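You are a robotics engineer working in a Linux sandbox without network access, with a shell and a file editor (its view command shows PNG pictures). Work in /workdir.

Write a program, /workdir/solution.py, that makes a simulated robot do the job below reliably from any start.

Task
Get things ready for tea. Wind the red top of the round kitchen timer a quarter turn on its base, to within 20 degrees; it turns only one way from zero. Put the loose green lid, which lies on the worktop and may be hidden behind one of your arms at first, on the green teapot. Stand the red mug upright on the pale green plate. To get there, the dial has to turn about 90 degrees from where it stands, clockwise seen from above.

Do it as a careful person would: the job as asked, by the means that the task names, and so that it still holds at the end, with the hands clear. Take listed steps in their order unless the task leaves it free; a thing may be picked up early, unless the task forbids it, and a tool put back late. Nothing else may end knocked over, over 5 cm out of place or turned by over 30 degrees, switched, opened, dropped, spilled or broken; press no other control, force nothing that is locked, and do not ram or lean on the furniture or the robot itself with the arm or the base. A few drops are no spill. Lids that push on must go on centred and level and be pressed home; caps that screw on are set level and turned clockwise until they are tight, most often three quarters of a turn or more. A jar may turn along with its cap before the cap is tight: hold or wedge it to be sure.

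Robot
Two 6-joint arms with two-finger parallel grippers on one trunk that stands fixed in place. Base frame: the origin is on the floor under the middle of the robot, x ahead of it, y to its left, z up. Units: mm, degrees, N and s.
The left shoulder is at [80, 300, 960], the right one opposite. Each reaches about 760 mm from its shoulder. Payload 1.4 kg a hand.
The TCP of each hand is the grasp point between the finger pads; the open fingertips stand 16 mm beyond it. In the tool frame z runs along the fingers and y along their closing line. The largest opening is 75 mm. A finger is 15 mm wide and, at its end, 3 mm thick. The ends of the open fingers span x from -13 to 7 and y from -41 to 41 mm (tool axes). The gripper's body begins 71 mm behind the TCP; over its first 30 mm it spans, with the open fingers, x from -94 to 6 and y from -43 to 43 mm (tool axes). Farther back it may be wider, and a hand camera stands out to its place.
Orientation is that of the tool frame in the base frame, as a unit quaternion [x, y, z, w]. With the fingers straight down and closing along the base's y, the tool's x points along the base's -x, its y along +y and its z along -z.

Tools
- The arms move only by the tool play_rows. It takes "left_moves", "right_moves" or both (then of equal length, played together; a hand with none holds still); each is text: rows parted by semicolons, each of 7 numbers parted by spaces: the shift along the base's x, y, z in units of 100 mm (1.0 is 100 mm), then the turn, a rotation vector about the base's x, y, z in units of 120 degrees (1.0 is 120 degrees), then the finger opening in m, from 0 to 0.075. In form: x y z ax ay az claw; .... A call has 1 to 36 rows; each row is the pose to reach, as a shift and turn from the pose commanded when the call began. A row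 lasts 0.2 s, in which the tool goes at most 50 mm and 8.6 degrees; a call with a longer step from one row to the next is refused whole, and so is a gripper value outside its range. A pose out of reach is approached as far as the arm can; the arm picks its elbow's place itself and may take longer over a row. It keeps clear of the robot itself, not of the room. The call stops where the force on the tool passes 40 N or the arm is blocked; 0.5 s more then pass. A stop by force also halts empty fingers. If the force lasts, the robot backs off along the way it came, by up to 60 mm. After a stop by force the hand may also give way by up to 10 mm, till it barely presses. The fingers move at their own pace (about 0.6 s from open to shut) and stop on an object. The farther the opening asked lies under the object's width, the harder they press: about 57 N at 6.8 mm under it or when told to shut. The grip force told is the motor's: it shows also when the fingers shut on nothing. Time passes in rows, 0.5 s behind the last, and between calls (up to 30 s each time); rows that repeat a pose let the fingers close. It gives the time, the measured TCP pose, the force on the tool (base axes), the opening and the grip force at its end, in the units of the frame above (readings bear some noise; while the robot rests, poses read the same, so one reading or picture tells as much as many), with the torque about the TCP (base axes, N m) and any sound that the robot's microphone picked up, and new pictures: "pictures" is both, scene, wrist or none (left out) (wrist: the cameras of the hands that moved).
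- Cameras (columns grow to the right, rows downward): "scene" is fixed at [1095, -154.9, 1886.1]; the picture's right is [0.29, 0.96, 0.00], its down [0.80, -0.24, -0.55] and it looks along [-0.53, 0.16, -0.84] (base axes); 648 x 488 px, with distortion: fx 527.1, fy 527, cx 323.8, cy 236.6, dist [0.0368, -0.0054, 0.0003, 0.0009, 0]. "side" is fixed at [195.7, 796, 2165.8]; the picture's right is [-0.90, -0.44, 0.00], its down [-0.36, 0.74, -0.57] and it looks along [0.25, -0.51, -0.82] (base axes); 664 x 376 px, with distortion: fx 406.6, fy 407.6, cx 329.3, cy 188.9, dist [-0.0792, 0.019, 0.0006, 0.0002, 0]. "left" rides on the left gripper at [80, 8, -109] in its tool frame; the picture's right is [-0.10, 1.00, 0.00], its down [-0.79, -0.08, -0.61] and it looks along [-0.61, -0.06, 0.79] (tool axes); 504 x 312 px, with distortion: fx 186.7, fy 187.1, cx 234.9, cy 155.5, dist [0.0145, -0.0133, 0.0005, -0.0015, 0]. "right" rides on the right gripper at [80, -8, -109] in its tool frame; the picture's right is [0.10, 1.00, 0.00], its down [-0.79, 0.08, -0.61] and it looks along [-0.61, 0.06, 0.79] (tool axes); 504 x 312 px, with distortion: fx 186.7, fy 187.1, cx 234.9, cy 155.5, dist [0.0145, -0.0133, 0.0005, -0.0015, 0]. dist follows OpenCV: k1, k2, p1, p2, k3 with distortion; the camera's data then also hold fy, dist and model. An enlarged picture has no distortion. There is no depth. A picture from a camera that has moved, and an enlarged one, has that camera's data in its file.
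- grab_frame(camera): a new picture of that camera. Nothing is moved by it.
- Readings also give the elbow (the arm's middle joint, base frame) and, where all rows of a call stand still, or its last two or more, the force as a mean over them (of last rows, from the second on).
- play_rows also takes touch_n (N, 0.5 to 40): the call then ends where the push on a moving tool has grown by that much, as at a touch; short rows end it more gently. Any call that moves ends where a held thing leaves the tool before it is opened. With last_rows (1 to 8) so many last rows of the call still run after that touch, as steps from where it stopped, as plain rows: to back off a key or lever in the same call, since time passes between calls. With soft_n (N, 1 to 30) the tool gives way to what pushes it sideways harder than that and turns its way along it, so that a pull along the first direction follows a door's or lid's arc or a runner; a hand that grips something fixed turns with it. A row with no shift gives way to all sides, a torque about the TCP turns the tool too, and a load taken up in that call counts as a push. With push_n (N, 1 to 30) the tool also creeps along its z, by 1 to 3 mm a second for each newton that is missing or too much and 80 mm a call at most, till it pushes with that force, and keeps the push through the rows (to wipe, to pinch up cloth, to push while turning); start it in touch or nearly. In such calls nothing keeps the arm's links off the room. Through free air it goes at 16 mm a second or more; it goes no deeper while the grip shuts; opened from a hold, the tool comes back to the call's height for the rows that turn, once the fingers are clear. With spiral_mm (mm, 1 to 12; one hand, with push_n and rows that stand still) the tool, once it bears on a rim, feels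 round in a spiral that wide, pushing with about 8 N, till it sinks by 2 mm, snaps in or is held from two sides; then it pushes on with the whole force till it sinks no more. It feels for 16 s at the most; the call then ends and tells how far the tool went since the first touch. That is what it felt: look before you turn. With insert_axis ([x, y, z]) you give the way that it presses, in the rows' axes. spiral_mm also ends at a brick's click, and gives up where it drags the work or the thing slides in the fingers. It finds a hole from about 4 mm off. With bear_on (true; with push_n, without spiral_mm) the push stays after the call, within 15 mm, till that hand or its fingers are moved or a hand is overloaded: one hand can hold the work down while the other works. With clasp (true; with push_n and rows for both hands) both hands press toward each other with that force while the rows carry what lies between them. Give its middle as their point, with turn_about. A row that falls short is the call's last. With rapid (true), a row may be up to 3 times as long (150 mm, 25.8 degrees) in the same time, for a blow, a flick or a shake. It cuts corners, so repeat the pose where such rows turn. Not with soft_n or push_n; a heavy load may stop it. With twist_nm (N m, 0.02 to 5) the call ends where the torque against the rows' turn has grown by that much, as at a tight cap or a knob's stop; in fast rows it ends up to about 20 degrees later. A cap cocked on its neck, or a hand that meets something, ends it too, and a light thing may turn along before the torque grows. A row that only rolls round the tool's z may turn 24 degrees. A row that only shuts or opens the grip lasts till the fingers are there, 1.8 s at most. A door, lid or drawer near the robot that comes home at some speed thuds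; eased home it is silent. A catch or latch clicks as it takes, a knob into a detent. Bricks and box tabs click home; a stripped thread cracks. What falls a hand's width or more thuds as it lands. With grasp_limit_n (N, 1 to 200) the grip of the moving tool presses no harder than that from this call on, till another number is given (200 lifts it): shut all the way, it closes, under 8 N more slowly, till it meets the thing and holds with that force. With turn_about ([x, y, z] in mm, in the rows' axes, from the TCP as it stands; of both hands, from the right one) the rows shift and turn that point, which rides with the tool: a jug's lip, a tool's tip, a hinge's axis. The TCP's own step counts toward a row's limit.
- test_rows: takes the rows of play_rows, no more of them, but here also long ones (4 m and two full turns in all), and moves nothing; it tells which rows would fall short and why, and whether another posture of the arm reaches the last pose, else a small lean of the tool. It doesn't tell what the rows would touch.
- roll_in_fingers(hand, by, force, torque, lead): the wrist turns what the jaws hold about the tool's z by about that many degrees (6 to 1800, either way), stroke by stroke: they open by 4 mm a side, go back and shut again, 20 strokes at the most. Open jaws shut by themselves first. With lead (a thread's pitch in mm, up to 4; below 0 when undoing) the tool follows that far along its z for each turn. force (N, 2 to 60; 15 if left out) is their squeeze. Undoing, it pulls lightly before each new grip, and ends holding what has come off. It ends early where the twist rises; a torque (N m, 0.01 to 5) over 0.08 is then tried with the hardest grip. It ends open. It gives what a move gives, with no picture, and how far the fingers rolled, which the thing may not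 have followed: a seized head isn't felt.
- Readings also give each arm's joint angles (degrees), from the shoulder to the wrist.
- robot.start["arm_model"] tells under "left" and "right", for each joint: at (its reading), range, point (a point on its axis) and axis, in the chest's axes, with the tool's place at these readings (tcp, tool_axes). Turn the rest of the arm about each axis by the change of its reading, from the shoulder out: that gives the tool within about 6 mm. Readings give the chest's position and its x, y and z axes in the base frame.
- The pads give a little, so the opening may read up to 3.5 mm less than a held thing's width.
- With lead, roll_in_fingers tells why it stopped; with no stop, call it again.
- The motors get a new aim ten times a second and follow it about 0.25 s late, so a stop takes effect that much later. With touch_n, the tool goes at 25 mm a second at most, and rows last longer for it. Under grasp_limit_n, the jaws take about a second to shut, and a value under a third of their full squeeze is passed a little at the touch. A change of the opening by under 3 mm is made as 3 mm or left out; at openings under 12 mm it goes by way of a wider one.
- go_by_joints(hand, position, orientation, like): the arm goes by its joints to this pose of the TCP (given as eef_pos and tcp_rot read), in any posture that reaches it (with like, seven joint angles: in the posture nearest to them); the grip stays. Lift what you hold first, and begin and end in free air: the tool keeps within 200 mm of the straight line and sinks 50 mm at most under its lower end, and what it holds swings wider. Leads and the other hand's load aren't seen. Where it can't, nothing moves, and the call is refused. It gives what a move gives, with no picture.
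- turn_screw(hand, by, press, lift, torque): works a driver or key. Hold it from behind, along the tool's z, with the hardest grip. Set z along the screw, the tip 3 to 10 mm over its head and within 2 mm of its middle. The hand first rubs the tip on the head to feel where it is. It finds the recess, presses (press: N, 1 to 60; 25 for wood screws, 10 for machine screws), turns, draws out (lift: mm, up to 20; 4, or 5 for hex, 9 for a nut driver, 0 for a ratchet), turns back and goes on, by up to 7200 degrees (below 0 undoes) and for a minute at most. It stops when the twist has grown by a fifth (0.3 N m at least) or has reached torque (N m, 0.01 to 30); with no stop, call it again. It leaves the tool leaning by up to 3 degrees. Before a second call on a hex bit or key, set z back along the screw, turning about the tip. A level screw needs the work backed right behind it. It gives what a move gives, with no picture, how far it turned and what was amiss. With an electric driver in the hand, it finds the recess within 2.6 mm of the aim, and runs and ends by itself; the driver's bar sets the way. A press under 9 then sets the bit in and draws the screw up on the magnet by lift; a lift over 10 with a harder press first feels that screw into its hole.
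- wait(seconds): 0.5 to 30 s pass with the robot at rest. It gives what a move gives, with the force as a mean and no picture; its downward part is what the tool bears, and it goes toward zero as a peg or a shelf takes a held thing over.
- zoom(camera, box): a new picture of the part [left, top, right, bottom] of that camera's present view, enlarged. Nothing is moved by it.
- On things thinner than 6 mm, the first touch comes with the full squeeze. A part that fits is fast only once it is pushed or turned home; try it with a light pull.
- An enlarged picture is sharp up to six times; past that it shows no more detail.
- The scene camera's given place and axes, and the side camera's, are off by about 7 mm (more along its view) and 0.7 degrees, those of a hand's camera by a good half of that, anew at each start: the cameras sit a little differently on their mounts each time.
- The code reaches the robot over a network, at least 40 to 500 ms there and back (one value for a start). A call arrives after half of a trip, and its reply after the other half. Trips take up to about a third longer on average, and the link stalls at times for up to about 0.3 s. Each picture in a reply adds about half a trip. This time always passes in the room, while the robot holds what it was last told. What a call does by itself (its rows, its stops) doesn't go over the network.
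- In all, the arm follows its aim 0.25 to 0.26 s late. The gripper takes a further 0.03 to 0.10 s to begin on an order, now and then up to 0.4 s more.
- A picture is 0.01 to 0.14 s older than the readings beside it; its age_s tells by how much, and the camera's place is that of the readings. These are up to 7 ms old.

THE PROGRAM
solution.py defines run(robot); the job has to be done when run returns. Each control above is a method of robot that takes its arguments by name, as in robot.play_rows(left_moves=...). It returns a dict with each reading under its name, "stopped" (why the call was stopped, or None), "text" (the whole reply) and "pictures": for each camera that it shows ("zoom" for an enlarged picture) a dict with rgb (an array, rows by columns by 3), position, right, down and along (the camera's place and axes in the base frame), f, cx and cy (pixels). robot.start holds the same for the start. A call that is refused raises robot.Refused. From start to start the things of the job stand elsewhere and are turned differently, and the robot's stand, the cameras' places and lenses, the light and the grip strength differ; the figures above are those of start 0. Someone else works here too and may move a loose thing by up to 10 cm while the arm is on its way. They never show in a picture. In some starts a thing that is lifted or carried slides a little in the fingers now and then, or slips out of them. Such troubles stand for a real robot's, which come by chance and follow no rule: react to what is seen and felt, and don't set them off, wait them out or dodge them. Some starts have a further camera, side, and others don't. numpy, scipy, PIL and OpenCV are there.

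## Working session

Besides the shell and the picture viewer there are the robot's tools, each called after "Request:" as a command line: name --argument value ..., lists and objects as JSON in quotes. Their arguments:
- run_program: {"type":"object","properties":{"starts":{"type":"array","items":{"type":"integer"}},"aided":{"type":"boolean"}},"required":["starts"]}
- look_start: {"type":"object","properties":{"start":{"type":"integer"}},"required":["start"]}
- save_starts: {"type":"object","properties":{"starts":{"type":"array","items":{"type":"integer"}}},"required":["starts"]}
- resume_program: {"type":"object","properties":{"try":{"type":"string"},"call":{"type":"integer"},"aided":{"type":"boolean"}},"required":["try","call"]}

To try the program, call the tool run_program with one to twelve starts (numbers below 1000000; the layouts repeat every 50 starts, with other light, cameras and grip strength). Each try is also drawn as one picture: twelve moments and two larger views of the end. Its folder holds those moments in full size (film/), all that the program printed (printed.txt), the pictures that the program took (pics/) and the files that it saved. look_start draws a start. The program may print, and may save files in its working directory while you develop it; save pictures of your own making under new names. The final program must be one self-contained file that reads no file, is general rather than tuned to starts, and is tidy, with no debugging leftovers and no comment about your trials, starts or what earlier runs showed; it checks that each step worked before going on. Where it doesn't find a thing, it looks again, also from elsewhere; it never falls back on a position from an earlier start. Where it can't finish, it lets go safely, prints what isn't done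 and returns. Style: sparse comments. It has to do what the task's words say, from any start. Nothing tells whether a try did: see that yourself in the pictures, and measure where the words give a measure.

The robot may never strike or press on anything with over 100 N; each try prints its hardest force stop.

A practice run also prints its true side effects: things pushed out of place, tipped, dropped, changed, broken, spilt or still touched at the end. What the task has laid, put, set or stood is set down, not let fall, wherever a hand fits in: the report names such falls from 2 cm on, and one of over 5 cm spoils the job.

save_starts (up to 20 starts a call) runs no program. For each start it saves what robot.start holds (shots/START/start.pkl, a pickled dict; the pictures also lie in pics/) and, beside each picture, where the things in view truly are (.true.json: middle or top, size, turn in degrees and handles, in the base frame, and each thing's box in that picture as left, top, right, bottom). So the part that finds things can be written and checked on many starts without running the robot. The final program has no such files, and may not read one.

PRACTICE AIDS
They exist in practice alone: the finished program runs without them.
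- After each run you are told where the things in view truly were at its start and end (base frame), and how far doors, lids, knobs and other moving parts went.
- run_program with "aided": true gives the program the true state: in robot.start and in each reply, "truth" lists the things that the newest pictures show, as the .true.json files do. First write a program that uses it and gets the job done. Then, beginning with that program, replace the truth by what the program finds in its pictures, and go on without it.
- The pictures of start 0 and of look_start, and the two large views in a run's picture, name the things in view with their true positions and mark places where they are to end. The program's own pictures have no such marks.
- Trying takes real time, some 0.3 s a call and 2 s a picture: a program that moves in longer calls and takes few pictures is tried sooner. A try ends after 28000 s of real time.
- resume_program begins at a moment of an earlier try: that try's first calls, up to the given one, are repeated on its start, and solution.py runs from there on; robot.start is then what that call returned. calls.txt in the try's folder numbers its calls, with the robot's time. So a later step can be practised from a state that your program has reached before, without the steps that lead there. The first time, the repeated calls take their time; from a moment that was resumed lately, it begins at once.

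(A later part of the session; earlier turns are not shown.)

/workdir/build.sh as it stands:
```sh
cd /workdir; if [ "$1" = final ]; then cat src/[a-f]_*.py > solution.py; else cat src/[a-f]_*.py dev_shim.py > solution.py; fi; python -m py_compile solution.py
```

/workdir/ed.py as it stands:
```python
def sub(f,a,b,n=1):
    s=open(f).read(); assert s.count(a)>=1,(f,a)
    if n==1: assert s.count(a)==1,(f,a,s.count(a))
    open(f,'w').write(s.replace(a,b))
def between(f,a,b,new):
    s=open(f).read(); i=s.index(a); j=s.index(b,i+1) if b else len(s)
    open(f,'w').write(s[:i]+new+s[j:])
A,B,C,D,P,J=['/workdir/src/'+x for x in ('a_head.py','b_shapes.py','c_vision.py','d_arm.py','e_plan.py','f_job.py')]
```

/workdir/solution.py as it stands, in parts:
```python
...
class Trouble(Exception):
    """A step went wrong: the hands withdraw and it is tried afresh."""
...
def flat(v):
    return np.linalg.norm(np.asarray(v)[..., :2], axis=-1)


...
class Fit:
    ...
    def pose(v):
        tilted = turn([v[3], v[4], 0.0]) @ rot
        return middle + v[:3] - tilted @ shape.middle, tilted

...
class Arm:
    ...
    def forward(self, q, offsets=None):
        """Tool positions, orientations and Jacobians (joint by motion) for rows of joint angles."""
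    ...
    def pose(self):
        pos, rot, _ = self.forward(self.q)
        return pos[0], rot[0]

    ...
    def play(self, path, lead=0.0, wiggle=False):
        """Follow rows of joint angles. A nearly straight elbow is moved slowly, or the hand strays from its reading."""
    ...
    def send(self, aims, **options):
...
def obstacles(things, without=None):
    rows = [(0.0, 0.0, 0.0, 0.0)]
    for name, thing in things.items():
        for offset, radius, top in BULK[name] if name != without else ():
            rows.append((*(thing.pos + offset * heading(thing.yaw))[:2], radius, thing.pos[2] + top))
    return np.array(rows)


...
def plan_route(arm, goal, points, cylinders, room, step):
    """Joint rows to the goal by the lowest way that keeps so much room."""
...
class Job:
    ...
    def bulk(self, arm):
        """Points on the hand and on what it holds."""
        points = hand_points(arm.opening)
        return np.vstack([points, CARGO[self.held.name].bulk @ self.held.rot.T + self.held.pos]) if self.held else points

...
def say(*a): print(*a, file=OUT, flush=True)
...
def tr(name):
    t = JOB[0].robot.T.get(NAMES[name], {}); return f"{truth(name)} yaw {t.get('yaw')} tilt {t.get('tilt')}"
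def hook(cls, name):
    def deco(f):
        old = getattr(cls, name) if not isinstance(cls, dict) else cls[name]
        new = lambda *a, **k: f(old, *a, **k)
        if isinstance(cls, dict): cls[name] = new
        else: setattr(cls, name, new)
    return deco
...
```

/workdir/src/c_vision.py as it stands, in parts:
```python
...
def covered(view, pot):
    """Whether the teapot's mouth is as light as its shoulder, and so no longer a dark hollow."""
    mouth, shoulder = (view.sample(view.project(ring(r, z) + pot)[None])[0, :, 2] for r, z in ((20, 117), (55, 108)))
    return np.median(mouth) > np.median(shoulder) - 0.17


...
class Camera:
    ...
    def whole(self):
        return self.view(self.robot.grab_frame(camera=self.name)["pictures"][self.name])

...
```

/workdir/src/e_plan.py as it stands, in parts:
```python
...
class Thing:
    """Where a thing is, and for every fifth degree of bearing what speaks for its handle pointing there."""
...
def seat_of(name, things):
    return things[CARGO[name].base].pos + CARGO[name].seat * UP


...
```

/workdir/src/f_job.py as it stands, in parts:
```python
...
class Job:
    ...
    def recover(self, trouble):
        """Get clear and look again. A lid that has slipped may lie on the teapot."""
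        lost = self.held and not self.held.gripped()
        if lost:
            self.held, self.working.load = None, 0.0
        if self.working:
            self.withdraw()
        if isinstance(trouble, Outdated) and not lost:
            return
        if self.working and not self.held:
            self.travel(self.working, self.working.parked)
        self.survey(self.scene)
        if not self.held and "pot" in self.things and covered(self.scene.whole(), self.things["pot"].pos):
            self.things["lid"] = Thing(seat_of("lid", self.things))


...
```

Request:
run_program --starts '[22,52,53,55,58,61,64,69]' --aided true

```text
start 22: the program ran to its end; ended at 271 s after 157 calls; force stops 0; side effects: none; picture: runs/034_start22/film.png
truly, at the start (base frame, mm): dial middle [447.0, 110.0, 948.0], turned to 0.0 degrees (shut 0.0, open 355.0); teapot lid middle [604.0, -343.0, 920.0], turned 137.0 degrees; teapot middle [574.0, -122.0, 959.0], turned -105.0 degrees; mug middle [614.0, 240.0, 947.0], turned 0.0 degrees; side plate middle [497.0, 487.0, 910.0], turned 4.0 degrees; kitchen timer middle [447.0, 110.0, 917.0], turned -115.0 degrees
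truly, at the end (base frame, mm): dial middle [447.0, 109.0, 948.0], turned to 79.0 degrees (shut 0.0, open 355.0); teapot lid middle [575.0, -125.0, 1029.0], turned 156.0 degrees; teapot middle [574.0, -122.0, 959.0], turned -105.0 degrees; mug middle [513.0, 498.0, 954.0], turned 35.0 degrees; side plate middle [497.0, 487.0, 910.0], turned 4.0 degrees; kitchen timer middle [447.0, 109.0, 917.0], turned -116.0 degrees
truly, parts that move: dial turns from 0 (shut) to 355 (open) degrees: 0 at the start, 0 to 100.2 on the way, 79 at the end; spray rocker turns from 12 (shut) to 0 (open) degrees: 0 at the start, 0 to 0 on the way, 0 at the end; spray head slides from 0 (shut) to 150 (open) mm: -0 at the start, -0 to -0 on the way, -0 at the end; pause button slides from 3 (shut) to 0 (open) mm: -0 at the start, -0 to -0 on the way, -0 at the end; tap spout turns from -29 (shut) to 75 (open) degrees: -29.3 at the start, -29.3 to -29.3 on the way, -29.3 at the end; strainer knob slides from 0 (shut) to 4 (open) mm: 0 at the start, 0 to 0 on the way, 0 at the end
recover the right arm stopped: stopped in row 5 (right hand): the held thing left the tool; the commanded pose is now the measured one
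recover the mug slides in the fingers
recover the left arm stopped: stopped in row 11 (left hand): the held thing left the tool; the commanded pose is now the measured one

start 52: the program ran to its end; ended at 181 s after 101 calls; force stops 0; side effects: none; picture: runs/034_start52/film.png
truly, at the start (base frame, mm): dial middle [536.0, 157.0, 948.0], turned to 0.0 degrees (shut 0.0, open 355.0); teapot lid middle [664.0, -357.0, 920.0], turned -98.0 degrees; teapot middle [637.0, -90.0, 959.0], turned 110.0 degrees; mug middle [655.0, 222.0, 947.0], turned 93.0 degrees; side plate middle [580.0, 471.0, 910.0], turned 163.0 degrees; kitchen timer middle [536.0, 157.0, 917.0], turned 28.0 degrees
truly, at the end (base frame, mm): dial middle [537.0, 156.0, 948.0], turned to 88.3 degrees (shut 0.0, open 355.0); teapot lid middle [637.0, -86.0, 1029.0], turned -72.0 degrees; teapot middle [637.0, -90.0, 959.0], turned 110.0 degrees; mug middle [567.0, 484.0, 954.0], turned 137.0 degrees; side plate middle [580.0, 471.0, 910.0], turned 163.0 degrees; kitchen timer middle [537.0, 156.0, 917.0], turned 27.0 degrees
truly, parts that move: dial turns from 0 (shut) to 355 (open) degrees: 0 at the start, 0 to 100 on the way, 88.3 at the end; spray rocker turns from 12 (shut) to 0 (open) degrees: 0 at the start, 0 to 0 on the way, 0 at the end; spray head slides from 0 (shut) to 150 (open) mm: -0 at the start, -0 to -0 on the way, -0 at the end; pause button slides from 3 (shut) to 0 (open) mm: -0 at the start, -0 to -0 on the way, -0 at the end; tap spout turns from -29 (shut) to 75 (open) degrees: -29.3 at the start, -29.3 to -29.3 on the way, -29.3 at the end; strainer knob slides from 0 (shut) to 4 (open) mm: 0 at the start, 0 to 0 on the way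, 0 at the end

start 53: the program ran to its end; ended at 196 s after 103 calls; force stops 0; side effects: none; picture: runs/034_start53/film.png
truly, at the start (base frame, mm): dial middle [536.0, -22.0, 948.0], turned to 0.0 degrees (shut 0.0, open 355.0); teapot lid middle [629.0, -451.0, 920.0], turned -88.0 degrees; teapot middle [558.0, -215.0, 959.0], turned -143.0 degrees; mug middle [664.0, 183.0, 947.0], turned -85.0 degrees; side plate middle [589.0, 430.0, 910.0], turned 23.0 degrees; kitchen timer middle [536.0, -22.0, 917.0], turned -119.0 degrees
truly, at the end (base frame, mm): dial middle [536.0, -21.0, 948.0], turned to 86.8 degrees (shut 0.0, open 355.0); teapot lid middle [555.0, -217.0, 1029.0], turned -70.0 degrees; teapot middle [558.0, -215.0, 959.0], turned -143.0 degrees; mug middle [589.0, 415.0, 954.0], turned -76.0 degrees; side plate middle [589.0, 430.0, 910.0], turned 23.0 degrees; kitchen timer middle [536.0, -21.0, 917.0], turned -122.0 degrees
truly, parts that move: dial turns from 0 (shut) to 355 (open) degrees: 0 at the start, 0 to 99.4 on the way, 86.8 at the end; spray rocker turns from 12 (shut) to 0 (open) degrees: 0 at the start, 0 to 0 on the way, 0 at the end; spray head slides from 0 (shut) to 150 (open) mm: -0 at the start, -0 to -0 on the way, -0 at the end; pause button slides from 3 (shut) to 0 (open) mm: -0 at the start, -0 to -0 on the way, -0 at the end; tap spout turns from -29 (shut) to 75 (open) degrees: -29.3 at the start, -29.3 to -29.3 on the way, -29.3 at the end; toaster browning dial turns from 0 (shut) to 250 (open) degrees: 100 at the start, 100 to 100 on the way, 100 at the end; top drawer slides from 0 (shut) to 475 (open) mm: 0 at the start, 0 to 0 on the way, 0 at the end; toaster cancel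 button slides from 0 (shut) to 2 (open) mm: -0 at the start, -0 to -0 on the way, -0 at the end
recover the lid keeps moving

start 55: the program ran to its end; ended at 202 s after 117 calls; force stops 0; side effects: none; picture: runs/034_start55/film.png
truly, at the start (base frame, mm): dial middle [567.0, 38.0, 948.0], turned to 0.0 degrees (shut 0.0, open 355.0); teapot lid middle [647.0, -376.0, 920.0], turned 28.0 degrees; teapot middle [569.0, -154.0, 959.0], turned 131.0 degrees; mug middle [572.0, 162.0, 947.0], turned -61.0 degrees; side plate middle [559.0, 393.0, 910.0], turned -102.0 degrees; kitchen timer middle [567.0, 38.0, 917.0], turned -3.0 degrees; sponge middle [825.0, -199.0, 914.0]
truly, at the end (base frame, mm): dial middle [568.0, 37.0, 948.0], turned to 84.9 degrees (shut 0.0, open 355.0); teapot lid middle [569.0, -150.0, 1029.0], turned 47.0 degrees; teapot middle [569.0, -154.0, 959.0], turned 131.0 degrees; mug middle [572.0, 382.0, 954.0], turned -47.0 degrees; side plate middle [559.0, 393.0, 910.0], turned -102.0 degrees; kitchen timer middle [568.0, 37.0, 917.0], turned -5.0 degrees
truly, parts that move: dial turns from 0 (shut) to 355 (open) degrees: 0 at the start, 0 to 97.5 on the way, 84.9 at the end; spray rocker turns from 12 (shut) to 0 (open) degrees: 0 at the start, 0 to 0 on the way, 0 at the end; spray head slides from 0 (shut) to 150 (open) mm: -0 at the start, -0 to -0 on the way, -0 at the end; pause button slides from 3 (shut) to 0 (open) mm: -0 at the start, -0 to -0 on the way, -0 at the end
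recover the timer is hard to reach
recover the lid keeps moving

start 58: the program ran to its end; ended at 197 s after 110 calls; force stops 0; side effects: none; picture: runs/034_start58/film.png
truly, at the start (base frame, mm): dial middle [645.0, 38.0, 948.0], turned to 0.0 degrees (shut 0.0, open 355.0); teapot lid middle [713.0, -376.0, 920.0], turned -82.0 degrees; teapot middle [672.0, -150.0, 959.0], turned -3.0 degrees; mug middle [580.0, 211.0, 947.0], turned -176.0 degrees; side plate middle [611.0, 501.0, 910.0], turned -110.0 degrees; kitchen timer middle [645.0, 38.0, 917.0], turned -31.0 degrees
truly, at the end (base frame, mm): dial middle [644.0, 40.0, 948.0], turned to 85.1 degrees (shut 0.0, open 355.0); teapot lid middle [674.0, -150.0, 1029.0], turned -61.0 degrees; teapot middle [672.0, -150.0, 959.0], turned -2.0 degrees; mug middle [595.0, 492.0, 954.0], turned -146.0 degrees; side plate middle [611.0, 501.0, 910.0], turned -110.0 degrees
truly, parts that move: dial turns from 0 (shut) to 355 (open) degrees: 0 at the start, 0 to 97.6 on the way, 85.1 at the end; spray rocker turns from 12 (shut) to 0 (open) degrees: 0 at the start, 0 to 0 on the way, 0 at the end; spray head slides from 0 (shut) to 150 (open) mm: -0 at the start, -0 to -0 on the way, -0 at the end; toaster browning dial turns from 0 (shut) to 250 (open) degrees: 100 at the start, 100 to 100 on the way, 100 at the end; top drawer slides from 0 (shut) to 475 (open) mm: 0 at the start, 0 to 0 on the way, 0 at the end; toaster cancel button slides from 0 (shut) to 2 (open) mm: -0 at the start, -0 to -0 on the way, -0 at the end
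recover the timer is hard to reach

start 61: the program ran to its end; ended at 231 s after 124 calls; force stops 0; side effects: none; picture: runs/034_start61/film.png
truly, at the start (base frame, mm): dial middle [643.0, 5.0, 948.0], turned to 0.0 degrees (shut 0.0, open 355.0); teapot lid middle [631.0, -392.0, 920.0], turned 107.0 degrees; teapot middle [559.0, -186.0, 959.0], turned -178.0 degrees; mug middle [576.0, 220.0, 947.0], turned 45.0 degrees; side plate middle [573.0, 475.0, 910.0], turned -109.0 degrees; kitchen timer middle [643.0, 5.0, 917.0], turned -57.0 degrees
truly, at the end (base frame, mm): dial middle [642.0, 6.0, 948.0], turned to 84.1 degrees (shut 0.0, open 355.0); teapot lid middle [554.0, -186.0, 1029.0], turned 128.0 degrees; teapot middle [559.0, -186.0, 959.0], turned -178.0 degrees; mug middle [578.0, 489.0, 954.0], turned 64.0 degrees; side plate middle [573.0, 475.0, 910.0], turned -109.0 degrees
truly, parts that move: dial turns from 0 (shut) to 355 (open) degrees: 0 at the start, 0 to 97.4 on the way, 84.1 at the end; spray rocker turns from 12 (shut) to 0 (open) degrees: 0 at the start, 0 to 0 on the way, 0 at the end; spray head slides from 0 (shut) to 150 (open) mm: -0 at the start, -0 to -0 on the way, -0 at the end; toaster browning dial turns from 0 (shut) to 250 (open) degrees: 100 at the start, 100 to 100 on the way, 100 at the end

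start 64: the program ran to its end; ended at 251 s after 117 calls; force stops 0; side effects: none; picture: runs/034_start64/film.png
truly, at the start (base frame, mm): dial middle [544.0, 105.0, 948.0], turned to 0.0 degrees (shut 0.0, open 355.0); teapot lid middle [642.0, -399.0, 920.0], turned -99.0 degrees; teapot middle [608.0, -160.0, 959.0], turned 153.0 degrees; mug middle [663.0, 252.0, 947.0], turned -94.0 degrees; side plate middle [551.0, 451.0, 910.0], turned -174.0 degrees; kitchen timer middle [544.0, 105.0, 917.0], turned -6.0 degrees; sponge middle [825.0, -273.0, 914.0]
truly, at the end (base frame, mm): dial middle [544.0, 104.0, 948.0], turned to 81.5 degrees (shut 0.0, open 355.0); teapot lid middle [605.0, -156.0, 1029.0], turned -75.0 degrees; teapot middle [608.0, -160.0, 959.0], turned 153.0 degrees; mug middle [546.0, 439.0, 954.0], turned -102.0 degrees; side plate middle [551.0, 451.0, 910.0], turned -174.0 degrees; kitchen timer middle [544.0, 104.0, 917.0], turned -8.0 degrees
truly, parts that move: dial turns from 0 (shut) to 355 (open) degrees: 0 at the start, 0 to 99.4 on the way, 81.5 at the end; spray rocker turns from 12 (shut) to 0 (open) degrees: 0 at the start, 0 to 0 on the way, 0 at the end; spray head slides from 0 (shut) to 150 (open) mm: -0 at the start, -0 to -0 on the way, -0 at the end; pause button slides from 3 (shut) to 0 (open) mm: -0 at the start, -0 to -0 on the way, -0 at the end; toaster browning dial turns from 0 (shut) to 250 (open) degrees: 100 at the start, 100 to 100 on the way, 100 at the end; top drawer slides from 0 (shut) to 475 (open) mm: 0 at the start, 0 to 0 on the way, 0 at the end
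recover the mug keeps moving

start 69: the program ran to its end; ended at 176 s after 107 calls; force stops 0; side effects: none; picture: runs/034_start69/film.png
truly, at the start (base frame, mm): dial middle [495.0, 25.0, 948.0], turned to 0.0 degrees (shut 0.0, open 355.0); teapot lid middle [626.0, -394.0, 920.0], turned -172.0 degrees; teapot middle [570.0, -195.0, 959.0], turned -87.0 degrees; mug middle [542.0, 158.0, 947.0], turned 56.0 degrees; side plate middle [557.0, 392.0, 910.0], turned -61.0 degrees; kitchen timer middle [495.0, 25.0, 917.0], turned 164.0 degrees
truly, at the end (base frame, mm): dial middle [494.0, 25.0, 948.0], turned to 88.9 degrees (shut 0.0, open 355.0); teapot lid middle [573.0, -198.0, 1029.0], turned -171.0 degrees; teapot middle [570.0, -195.0, 959.0], turned -87.0 degrees; mug middle [558.0, 409.0, 954.0], turned 87.0 degrees; side plate middle [557.0, 392.0, 910.0], turned -61.0 degrees; kitchen timer middle [494.0, 25.0, 917.0], turned 162.0 degrees
truly, parts that move: dial turns from 0 (shut) to 355 (open) degrees: 0 at the start, 0 to 100.5 on the way, 88.9 at the end; spray rocker turns from 12 (shut) to 0 (open) degrees: 0 at the start, 0 to 0 on the way, 0 at the end; spray head slides from 0 (shut) to 150 (open) mm: -0 at the start, -0 to -0 on the way, -0 at the end; pause button slides from 3 (shut) to 0 (open) mm: -0 at the start, -0 to -0 on the way, -0 at the end
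```

```bash
cd /workdir && python - <<'E'
from ed import *
sub(J,'''        if not self.held and "pot" in self.things and covered(self.scene.whole(), self.things["pot"].pos):
            self.things["lid"] = Thing(seat_of("lid", self.things))
''','''        if not self.held and "lid" not in self.things and "pot" in self.things:
            if covered(self.scene.whole(), self.things["pot"].pos):
                self.things["lid"] = Thing(seat_of("lid", self.things))
''')
E
for f in runs/0[23]*/trace.txt; do grep -n '!!.*left the tool' $f | while IFS=: read n rest; do echo "== $f $(echo $rest | cut -c1-50) $(echo $rest | grep -o thud)"; head -n $n $f | grep -E 'grip 0.0|  play|hold' | tail -n 3 | cut -c1-110; tail -n +$n $f | grep -m1 -E 'confirm scene (lid|mug)' | sed 's/.*| true/   landed/'; done; done
```

```text
== runs/020_start1/trace.txt !! 69 play_rows stopped in row 6 (right hand): the 
 66  96.1   grip 0.0 -> 18.9 30.2
 67  97.8   play r 5 by [-0.  0. 30.] err [ 0.7  0.5 -0.6] q [-21.  28.  81.  24.  91.   3.] F [ 2.8 -1.3 -1.9
 68  97.8   hold [26.9  0.  30.6] tilt 0.9 to seat [  71.  -230.8  -78.2] | true [  75.2 -234.   -79.5] 0
   landed [ 520. -475.  900.] yaw 62.0 tilt 0
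== runs/020_start17/trace.txt !! 118 play_rows stopped in row 6 (left hand): the 
114 204.5   play l 2 by [-1.4  1.5 -2.2] err [ 1.5 -2.7  0.9] q [-6. 32. 67. 25. 94. -7.] F [ 7.4  0.5 -0.9] W
115 207.6   play l 2 by [-1.5  2.7 -0.9] err [ 0.4 -2.3 -1. ] q [-6. 32. 67. 25. 94. -7.] F [-3.1 -0.1 -5.1] W
116 207.6   hold [90.  29.1 60.5] tilt 1.4 to seat [-1.2 -3.  21.4] | true [14.7 -5.  20.5] 1
   landed [638.  429.  906.5] yaw 90.0 tilt 0
== runs/020_start27/trace.txt !! 59 play_rows stopped in row 10 (right hand): th thud
 56  91.3   grip 0.0 -> 19.0 28.6
 57  93.2   play r 5 by [-0.  0. 30.] err [-1.4  0.1 -4.9] q [-9. 54. 44. 27. 89.  0.] F [-5.2  0.8 -1.8]  0.8
 58  93.2   hold [28.8  0.4 26.4] tilt 1.3 to seat [  68.6 -242.7  -83.2] | true [  70.9 -240.1  -83.5] 1
   landed [ 646. -381.  900.] yaw -105.0 tilt 0
== runs/020_start27/trace.txt !! 73 play_rows stopped in row 5 (right hand): the 
 67 109.3   play r 4 by [ 32.   -7.  -23.1] err [ 0.4  2.2 -0.4] q [-8. 35. 74. 18. 90.  0.] F [-5.8  0.9 -1. 
 69 113.4   play r 5 by [ -0.4  -2.6 -31.4] err [0.3 0.5 0.6] q [-8. 37. 79. 12. 89.  0.] F [ 3.2 -0.1 -0.9] W
 72 116.1   grip 0.0 -> 18.8 27.8
   landed [ 646. -381.  900.] yaw -110.0 tilt 0
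== runs/029_start27/trace.txt !! 124 play_rows stopped in row 10 (left hand): th 
119 188.5   play l 2 by [-0.7 -0.5  2.3] err [ 0.5  0.6 -1.2] q [ 13.  45.  40.  39.  60. -22.] F [-5.2  0.7 -
121 196.1   play l 6 by [ -0.2   0.4 -40.1] err [-0.5  0.5  0.8] q [ 13.  42.  55.  27.  59. -22.] F [-1.4  0.
123 198.2   grip 0.0 -> 6.7 47.2
   landed [642.4  69.2 899.5] yaw 82.0 tilt 0
== runs/030_start10/trace.txt !! 66 play_rows stopped in row 5 (right hand): the 
 62 102.8   play r 2 by [0.5 0.7 3.1] err [ 0.2 -0.3  2.3] q [-9. 42. 66. 24. 87. -2.] F [ 2.5 -0.3  1.1] W 
 63 105.9   play r 2 by [-0.2  0.3 -2.3] err [ 1.2 -0.   3.9] q [-9. 42. 66. 23. 87. -3.] F [-2.3  0.3  0.3] W
 65 108.1   grip 0.0 -> 18.7 29.8
   landed [ 664. -386.  900.] yaw 69.0 tilt 0
== runs/030_start13/trace.txt !! 60 play_rows stopped in row 5 (right hand): the 
 55  82.5   play r 5 by [ 64.  -13.4 -29.5] err [2.  0.8 0.6] q [-3. 36. 71. 20. 89.  0.] F [-12.1   1.8  -3.7
 57  86.6   play r 5 by [ -2.6  -1.2 -32.2] err [-0.8  0.8 -1.1] q [-3. 37. 77. 14. 89.  0.] F [ 5.4 -0.1 -0.2
 59  88.8   grip 0.0 -> 18.9 25.4
   landed [ 655. -323.  900.] yaw 135.0 tilt 0
== runs/030_start13/trace.txt !! 77 play_rows stopped in row 5 (right hand): the 
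 74 113.5   grip 0.0 -> 18.9 25.9
 75 115.6   play r 5 by [-0.  0. 30.] err [-0.1  0.1 -3. ] q [-2. 36. 72. 19. 89. -0.] F [ 0.1 -0.5 -3.6]  0.8
 76 115.6   hold [30.8  0.6 29.1] tilt 0.6 to seat [  46.2 -224.8  -83.8] | true [  47.2 -222.   -85.5] 1
   landed [ 625. -322.  900.] yaw 136.0 tilt 0
== runs/030_start6/trace.txt !! 90 play_rows stopped in row 12 (left hand): the 
 87 188.8   grip 0.0 -> 8.3 40.7
 88 191.4   play l 5 by [-0.  0. 30.] err [ 0.6 -0.3 -0.9] q [19. 37. 55. 42. 91.  5.] F [-3.4  0.2 -2.7]  3.0
 89 191.4   hold [55.8 33.  57.2] tilt 1.6 to seat [  21.3 -304.4   20.2] | true [  20.3 -295.8   18.5] 1
   landed [572.7 216.2 899.5] yaw 31.0 tilt 0
== runs/032_start22/trace.txt !! 33 play_rows stopped in row 5 (right hand): the 
 28  31.6   play r 2 by [-0.5  3.6 -0.3] err [-0.8  0.2 -1.6] q [-4. 28. 80. 25. 91.  3.] F [-0.3 -0.6 -0.9] W
 30  35.6   play r 5 by [  0.6  -1.5 -30.4] err [-0.2  0.7 -1.3] q [-4. 29. 86. 18. 91.  3.] F [ 3.8 -0.5  0. 
 32  38.0   grip 0.0 -> 18.8 26.5
   landed [ 603. -345.  900.] yaw 129.0 tilt 0
== runs/032_start23/trace.txt !! 73 play_rows stopped in row 10 (right hand): th thud
 70 116.7   grip 0.0 -> 18.9 29.7
 71 120.0   play r 5 by [-0.  0. 30.] err [0.2 0.2 5.2] q [-2. 51. 47. 25. 74. -7.] F [-9.2  0.2 -3.2]  0.8
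 72 120.0   hold [31.1  0.5 23.8] tilt 0.5 to seat [  92.6 -156.9  -74. ] | true [  95.2 -157.   -73.5] 1
   landed [ 655. -275.  900.] yaw 91.0 tilt 0
== runs/032_start26/trace.txt !! 67 play_rows stopped in row 5 (right hand): the 
 64 115.6   grip 0.0 -> 19.1 28.6
 65 117.4   play r 5 by [-0.  0. 30.] err [ 0.4 -0.1 -5.1] q [-9. 36. 69. 28. 90.  4.] F [ 2.2 -1.4 -1.3]  0.8
 66 117.4   hold [28.5 -0.3 28.4] tilt 1.4 to seat [  36.5 -207.   -83.5] | true [  34.4 -204.2  -84.5] 0
   landed [ 597. -376.  900.] yaw -20.0 tilt 0
== runs/032_start26/trace.txt !! 81 play_rows stopped in row 5 (right hand): the 
 76 132.7   play r 3 by [ 32.4  -5.  -14. ] err [-1.4  0.5 -1.3] q [-8. 28. 81. 25. 90.  4.] F [-6.6  1.8 -1.8
 78 137.0   play r 5 by [  1.1  -0.7 -30.7] err [-0.1  0.8 -0.6] q [-8. 29. 86. 18. 90.  4.] F [-0.8  0.  -0.3
 80 139.5   grip 0.0 -> 18.8 28.3
   landed [ 596. -377.  900.] yaw -27.0 tilt 0
== runs/033_start22/trace.txt !! 57 play_rows stopped in row 20 (right hand): th 
 54  81.2   grip 0.0 -> 18.8 26.5
 55  82.9   play r 5 by [-0.  0. 30.] err [ 0.4 -1.  -5.1] q [-5. 29. 81. 24. 90.  3.] F [-5.   0.8 -4.6]  0.8
 56  82.9   hold [25.9  0.7 28.7] tilt 1.1 to seat [  33.9 -222.1  -82.4] | true [  30.8 -218.1  -83.5] 0
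   landed [ 572. -129. 1011.] yaw 167.0 tilt 18
== runs/033_start37/trace.txt !! 74 play_rows stopped in row 5 (right hand): the 
 71 141.9   grip 0.0 -> 18.9 30.3
 72 143.9   play r 5 by [-0.  0. 30.] err [-0.3 -0.5 -5.3] q [-1. 34. 72. 28. 84. -9.] F [-1.2 -0.7 -4. ]  0.8
 73 143.9   hold [26.8  0.7 30.2] tilt 0.7 to seat [  47.9 -133.8  -82.8] | true [  45.8 -140.2  -83.5] 1
   landed [ 588. -287.  900.] yaw 112.0 tilt 0
== runs/033_start37/trace.txt !! 144 play_rows stopped in row 6 (left hand): the 
141 308.7   grip 0.0 -> 6.7 47.7
142 311.4   play l 5 by [-0.  0. 30.] err [1.1 0.3 1.3] q [ 3. 43. 40. 64. 92. -0.] F [-4.6  0.1 -5.3]  3.0
143 311.4   hold [ 47.4 -36.9  68.5] tilt 0.4 to seat [  22.5 -241.1   21.9] | true [  21.5 -239.5   21.5] 0
   landed [599.2 292.4 899.5] yaw -143.0 tilt 0
== runs/034_start22/trace.txt !! 57 play_rows stopped in row 5 (right hand): the 
 52  78.9   play r 2 by [0.9 3.2 2.7] err [-0.9  0.4 -1.8] q [-4. 28. 80. 25. 91.  3.] F [-1.6 -0.1 -1.6] W 
 54  83.0   play r 5 by [  0.7  -1.6 -30. ] err [-1.2 -0.2 -1.4] q [-5. 29. 86. 18. 90.  3.] F [-0.4 -0.1  0.1
 56  85.5   grip 0.0 -> 18.8 25.5
   landed [ 603. -343.  900.] yaw 133.0 tilt 0
== runs/034_start22/trace.txt !! 125 play_rows stopped in row 11 (left hand): th 
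122 204.6   grip 0.0 -> 6.3 50.3
123 207.1   play l 5 by [-0.  0. 30.] err [-0.5 -0.4 -0.1] q [10. 40. 46. 59. 84. -4.] F [-7.5  1.2 -6.9]  3.0
124 207.1   hold [45.  37.8 67.3] tilt 0.6 to seat [  98.8 -254.8   20.9] | true [  94.2 -252.    20.5] 1
   landed [560.  260.  899.5] yaw 0.0 tilt 0
```

```bash
cd /workdir && cat > drop_shim.py <<'E'
DROPPED=[]
@hook(Job,'travel')
def _(old,s,arm,goal):
    if not s.held or s.held.name!=DROP or DROPPED: return old(s,arm,goal)
    DROPPED.append(1)
    rng=np.random.default_rng(int(abs(s.robot.start['left_eef_pos'][0]*1000+s.robot.start['right_eef_pos'][2]*77)))
    path=plan_route(arm,goal,s.bulk(arm),obstacles(s.things),24.0,26.0)
    path=np.vstack([np.linspace(a,b,3)[:2] for a,b in zip(path,path[1:])]);p,r,_=arm.forward(path);d=flat(p+r@s.held.pos-seat_of(DROP,s.things));want=rng.uniform(*DROP_RANGE)
    k=np.argmax(d<want);arm.play(path[:k+1][::-1][::2][::-1]);print('drop at %.0f'%d[k],'height %.0f'%(s.held.pose()[0][2]-900))
    arm.opening=32.0;arm.send(arm.aim);arm.opening=0.0;arm.send(arm.aim);s.scene.whole();say('DROPPED',tr(DROP));print('landed',tr(DROP))
    raise Trouble('dropped')
@hook(Job,'wind_timer')
def _(old,s): pass
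@hook(Job,'move_onto')
def _(old,s,name):
    if name==DROP: old(s,name)
DROP,DROP_RANGE='lid',(15,105)
E
sh build.sh; cat drop_shim.py >> solution.py
```

```text
(no output)
```

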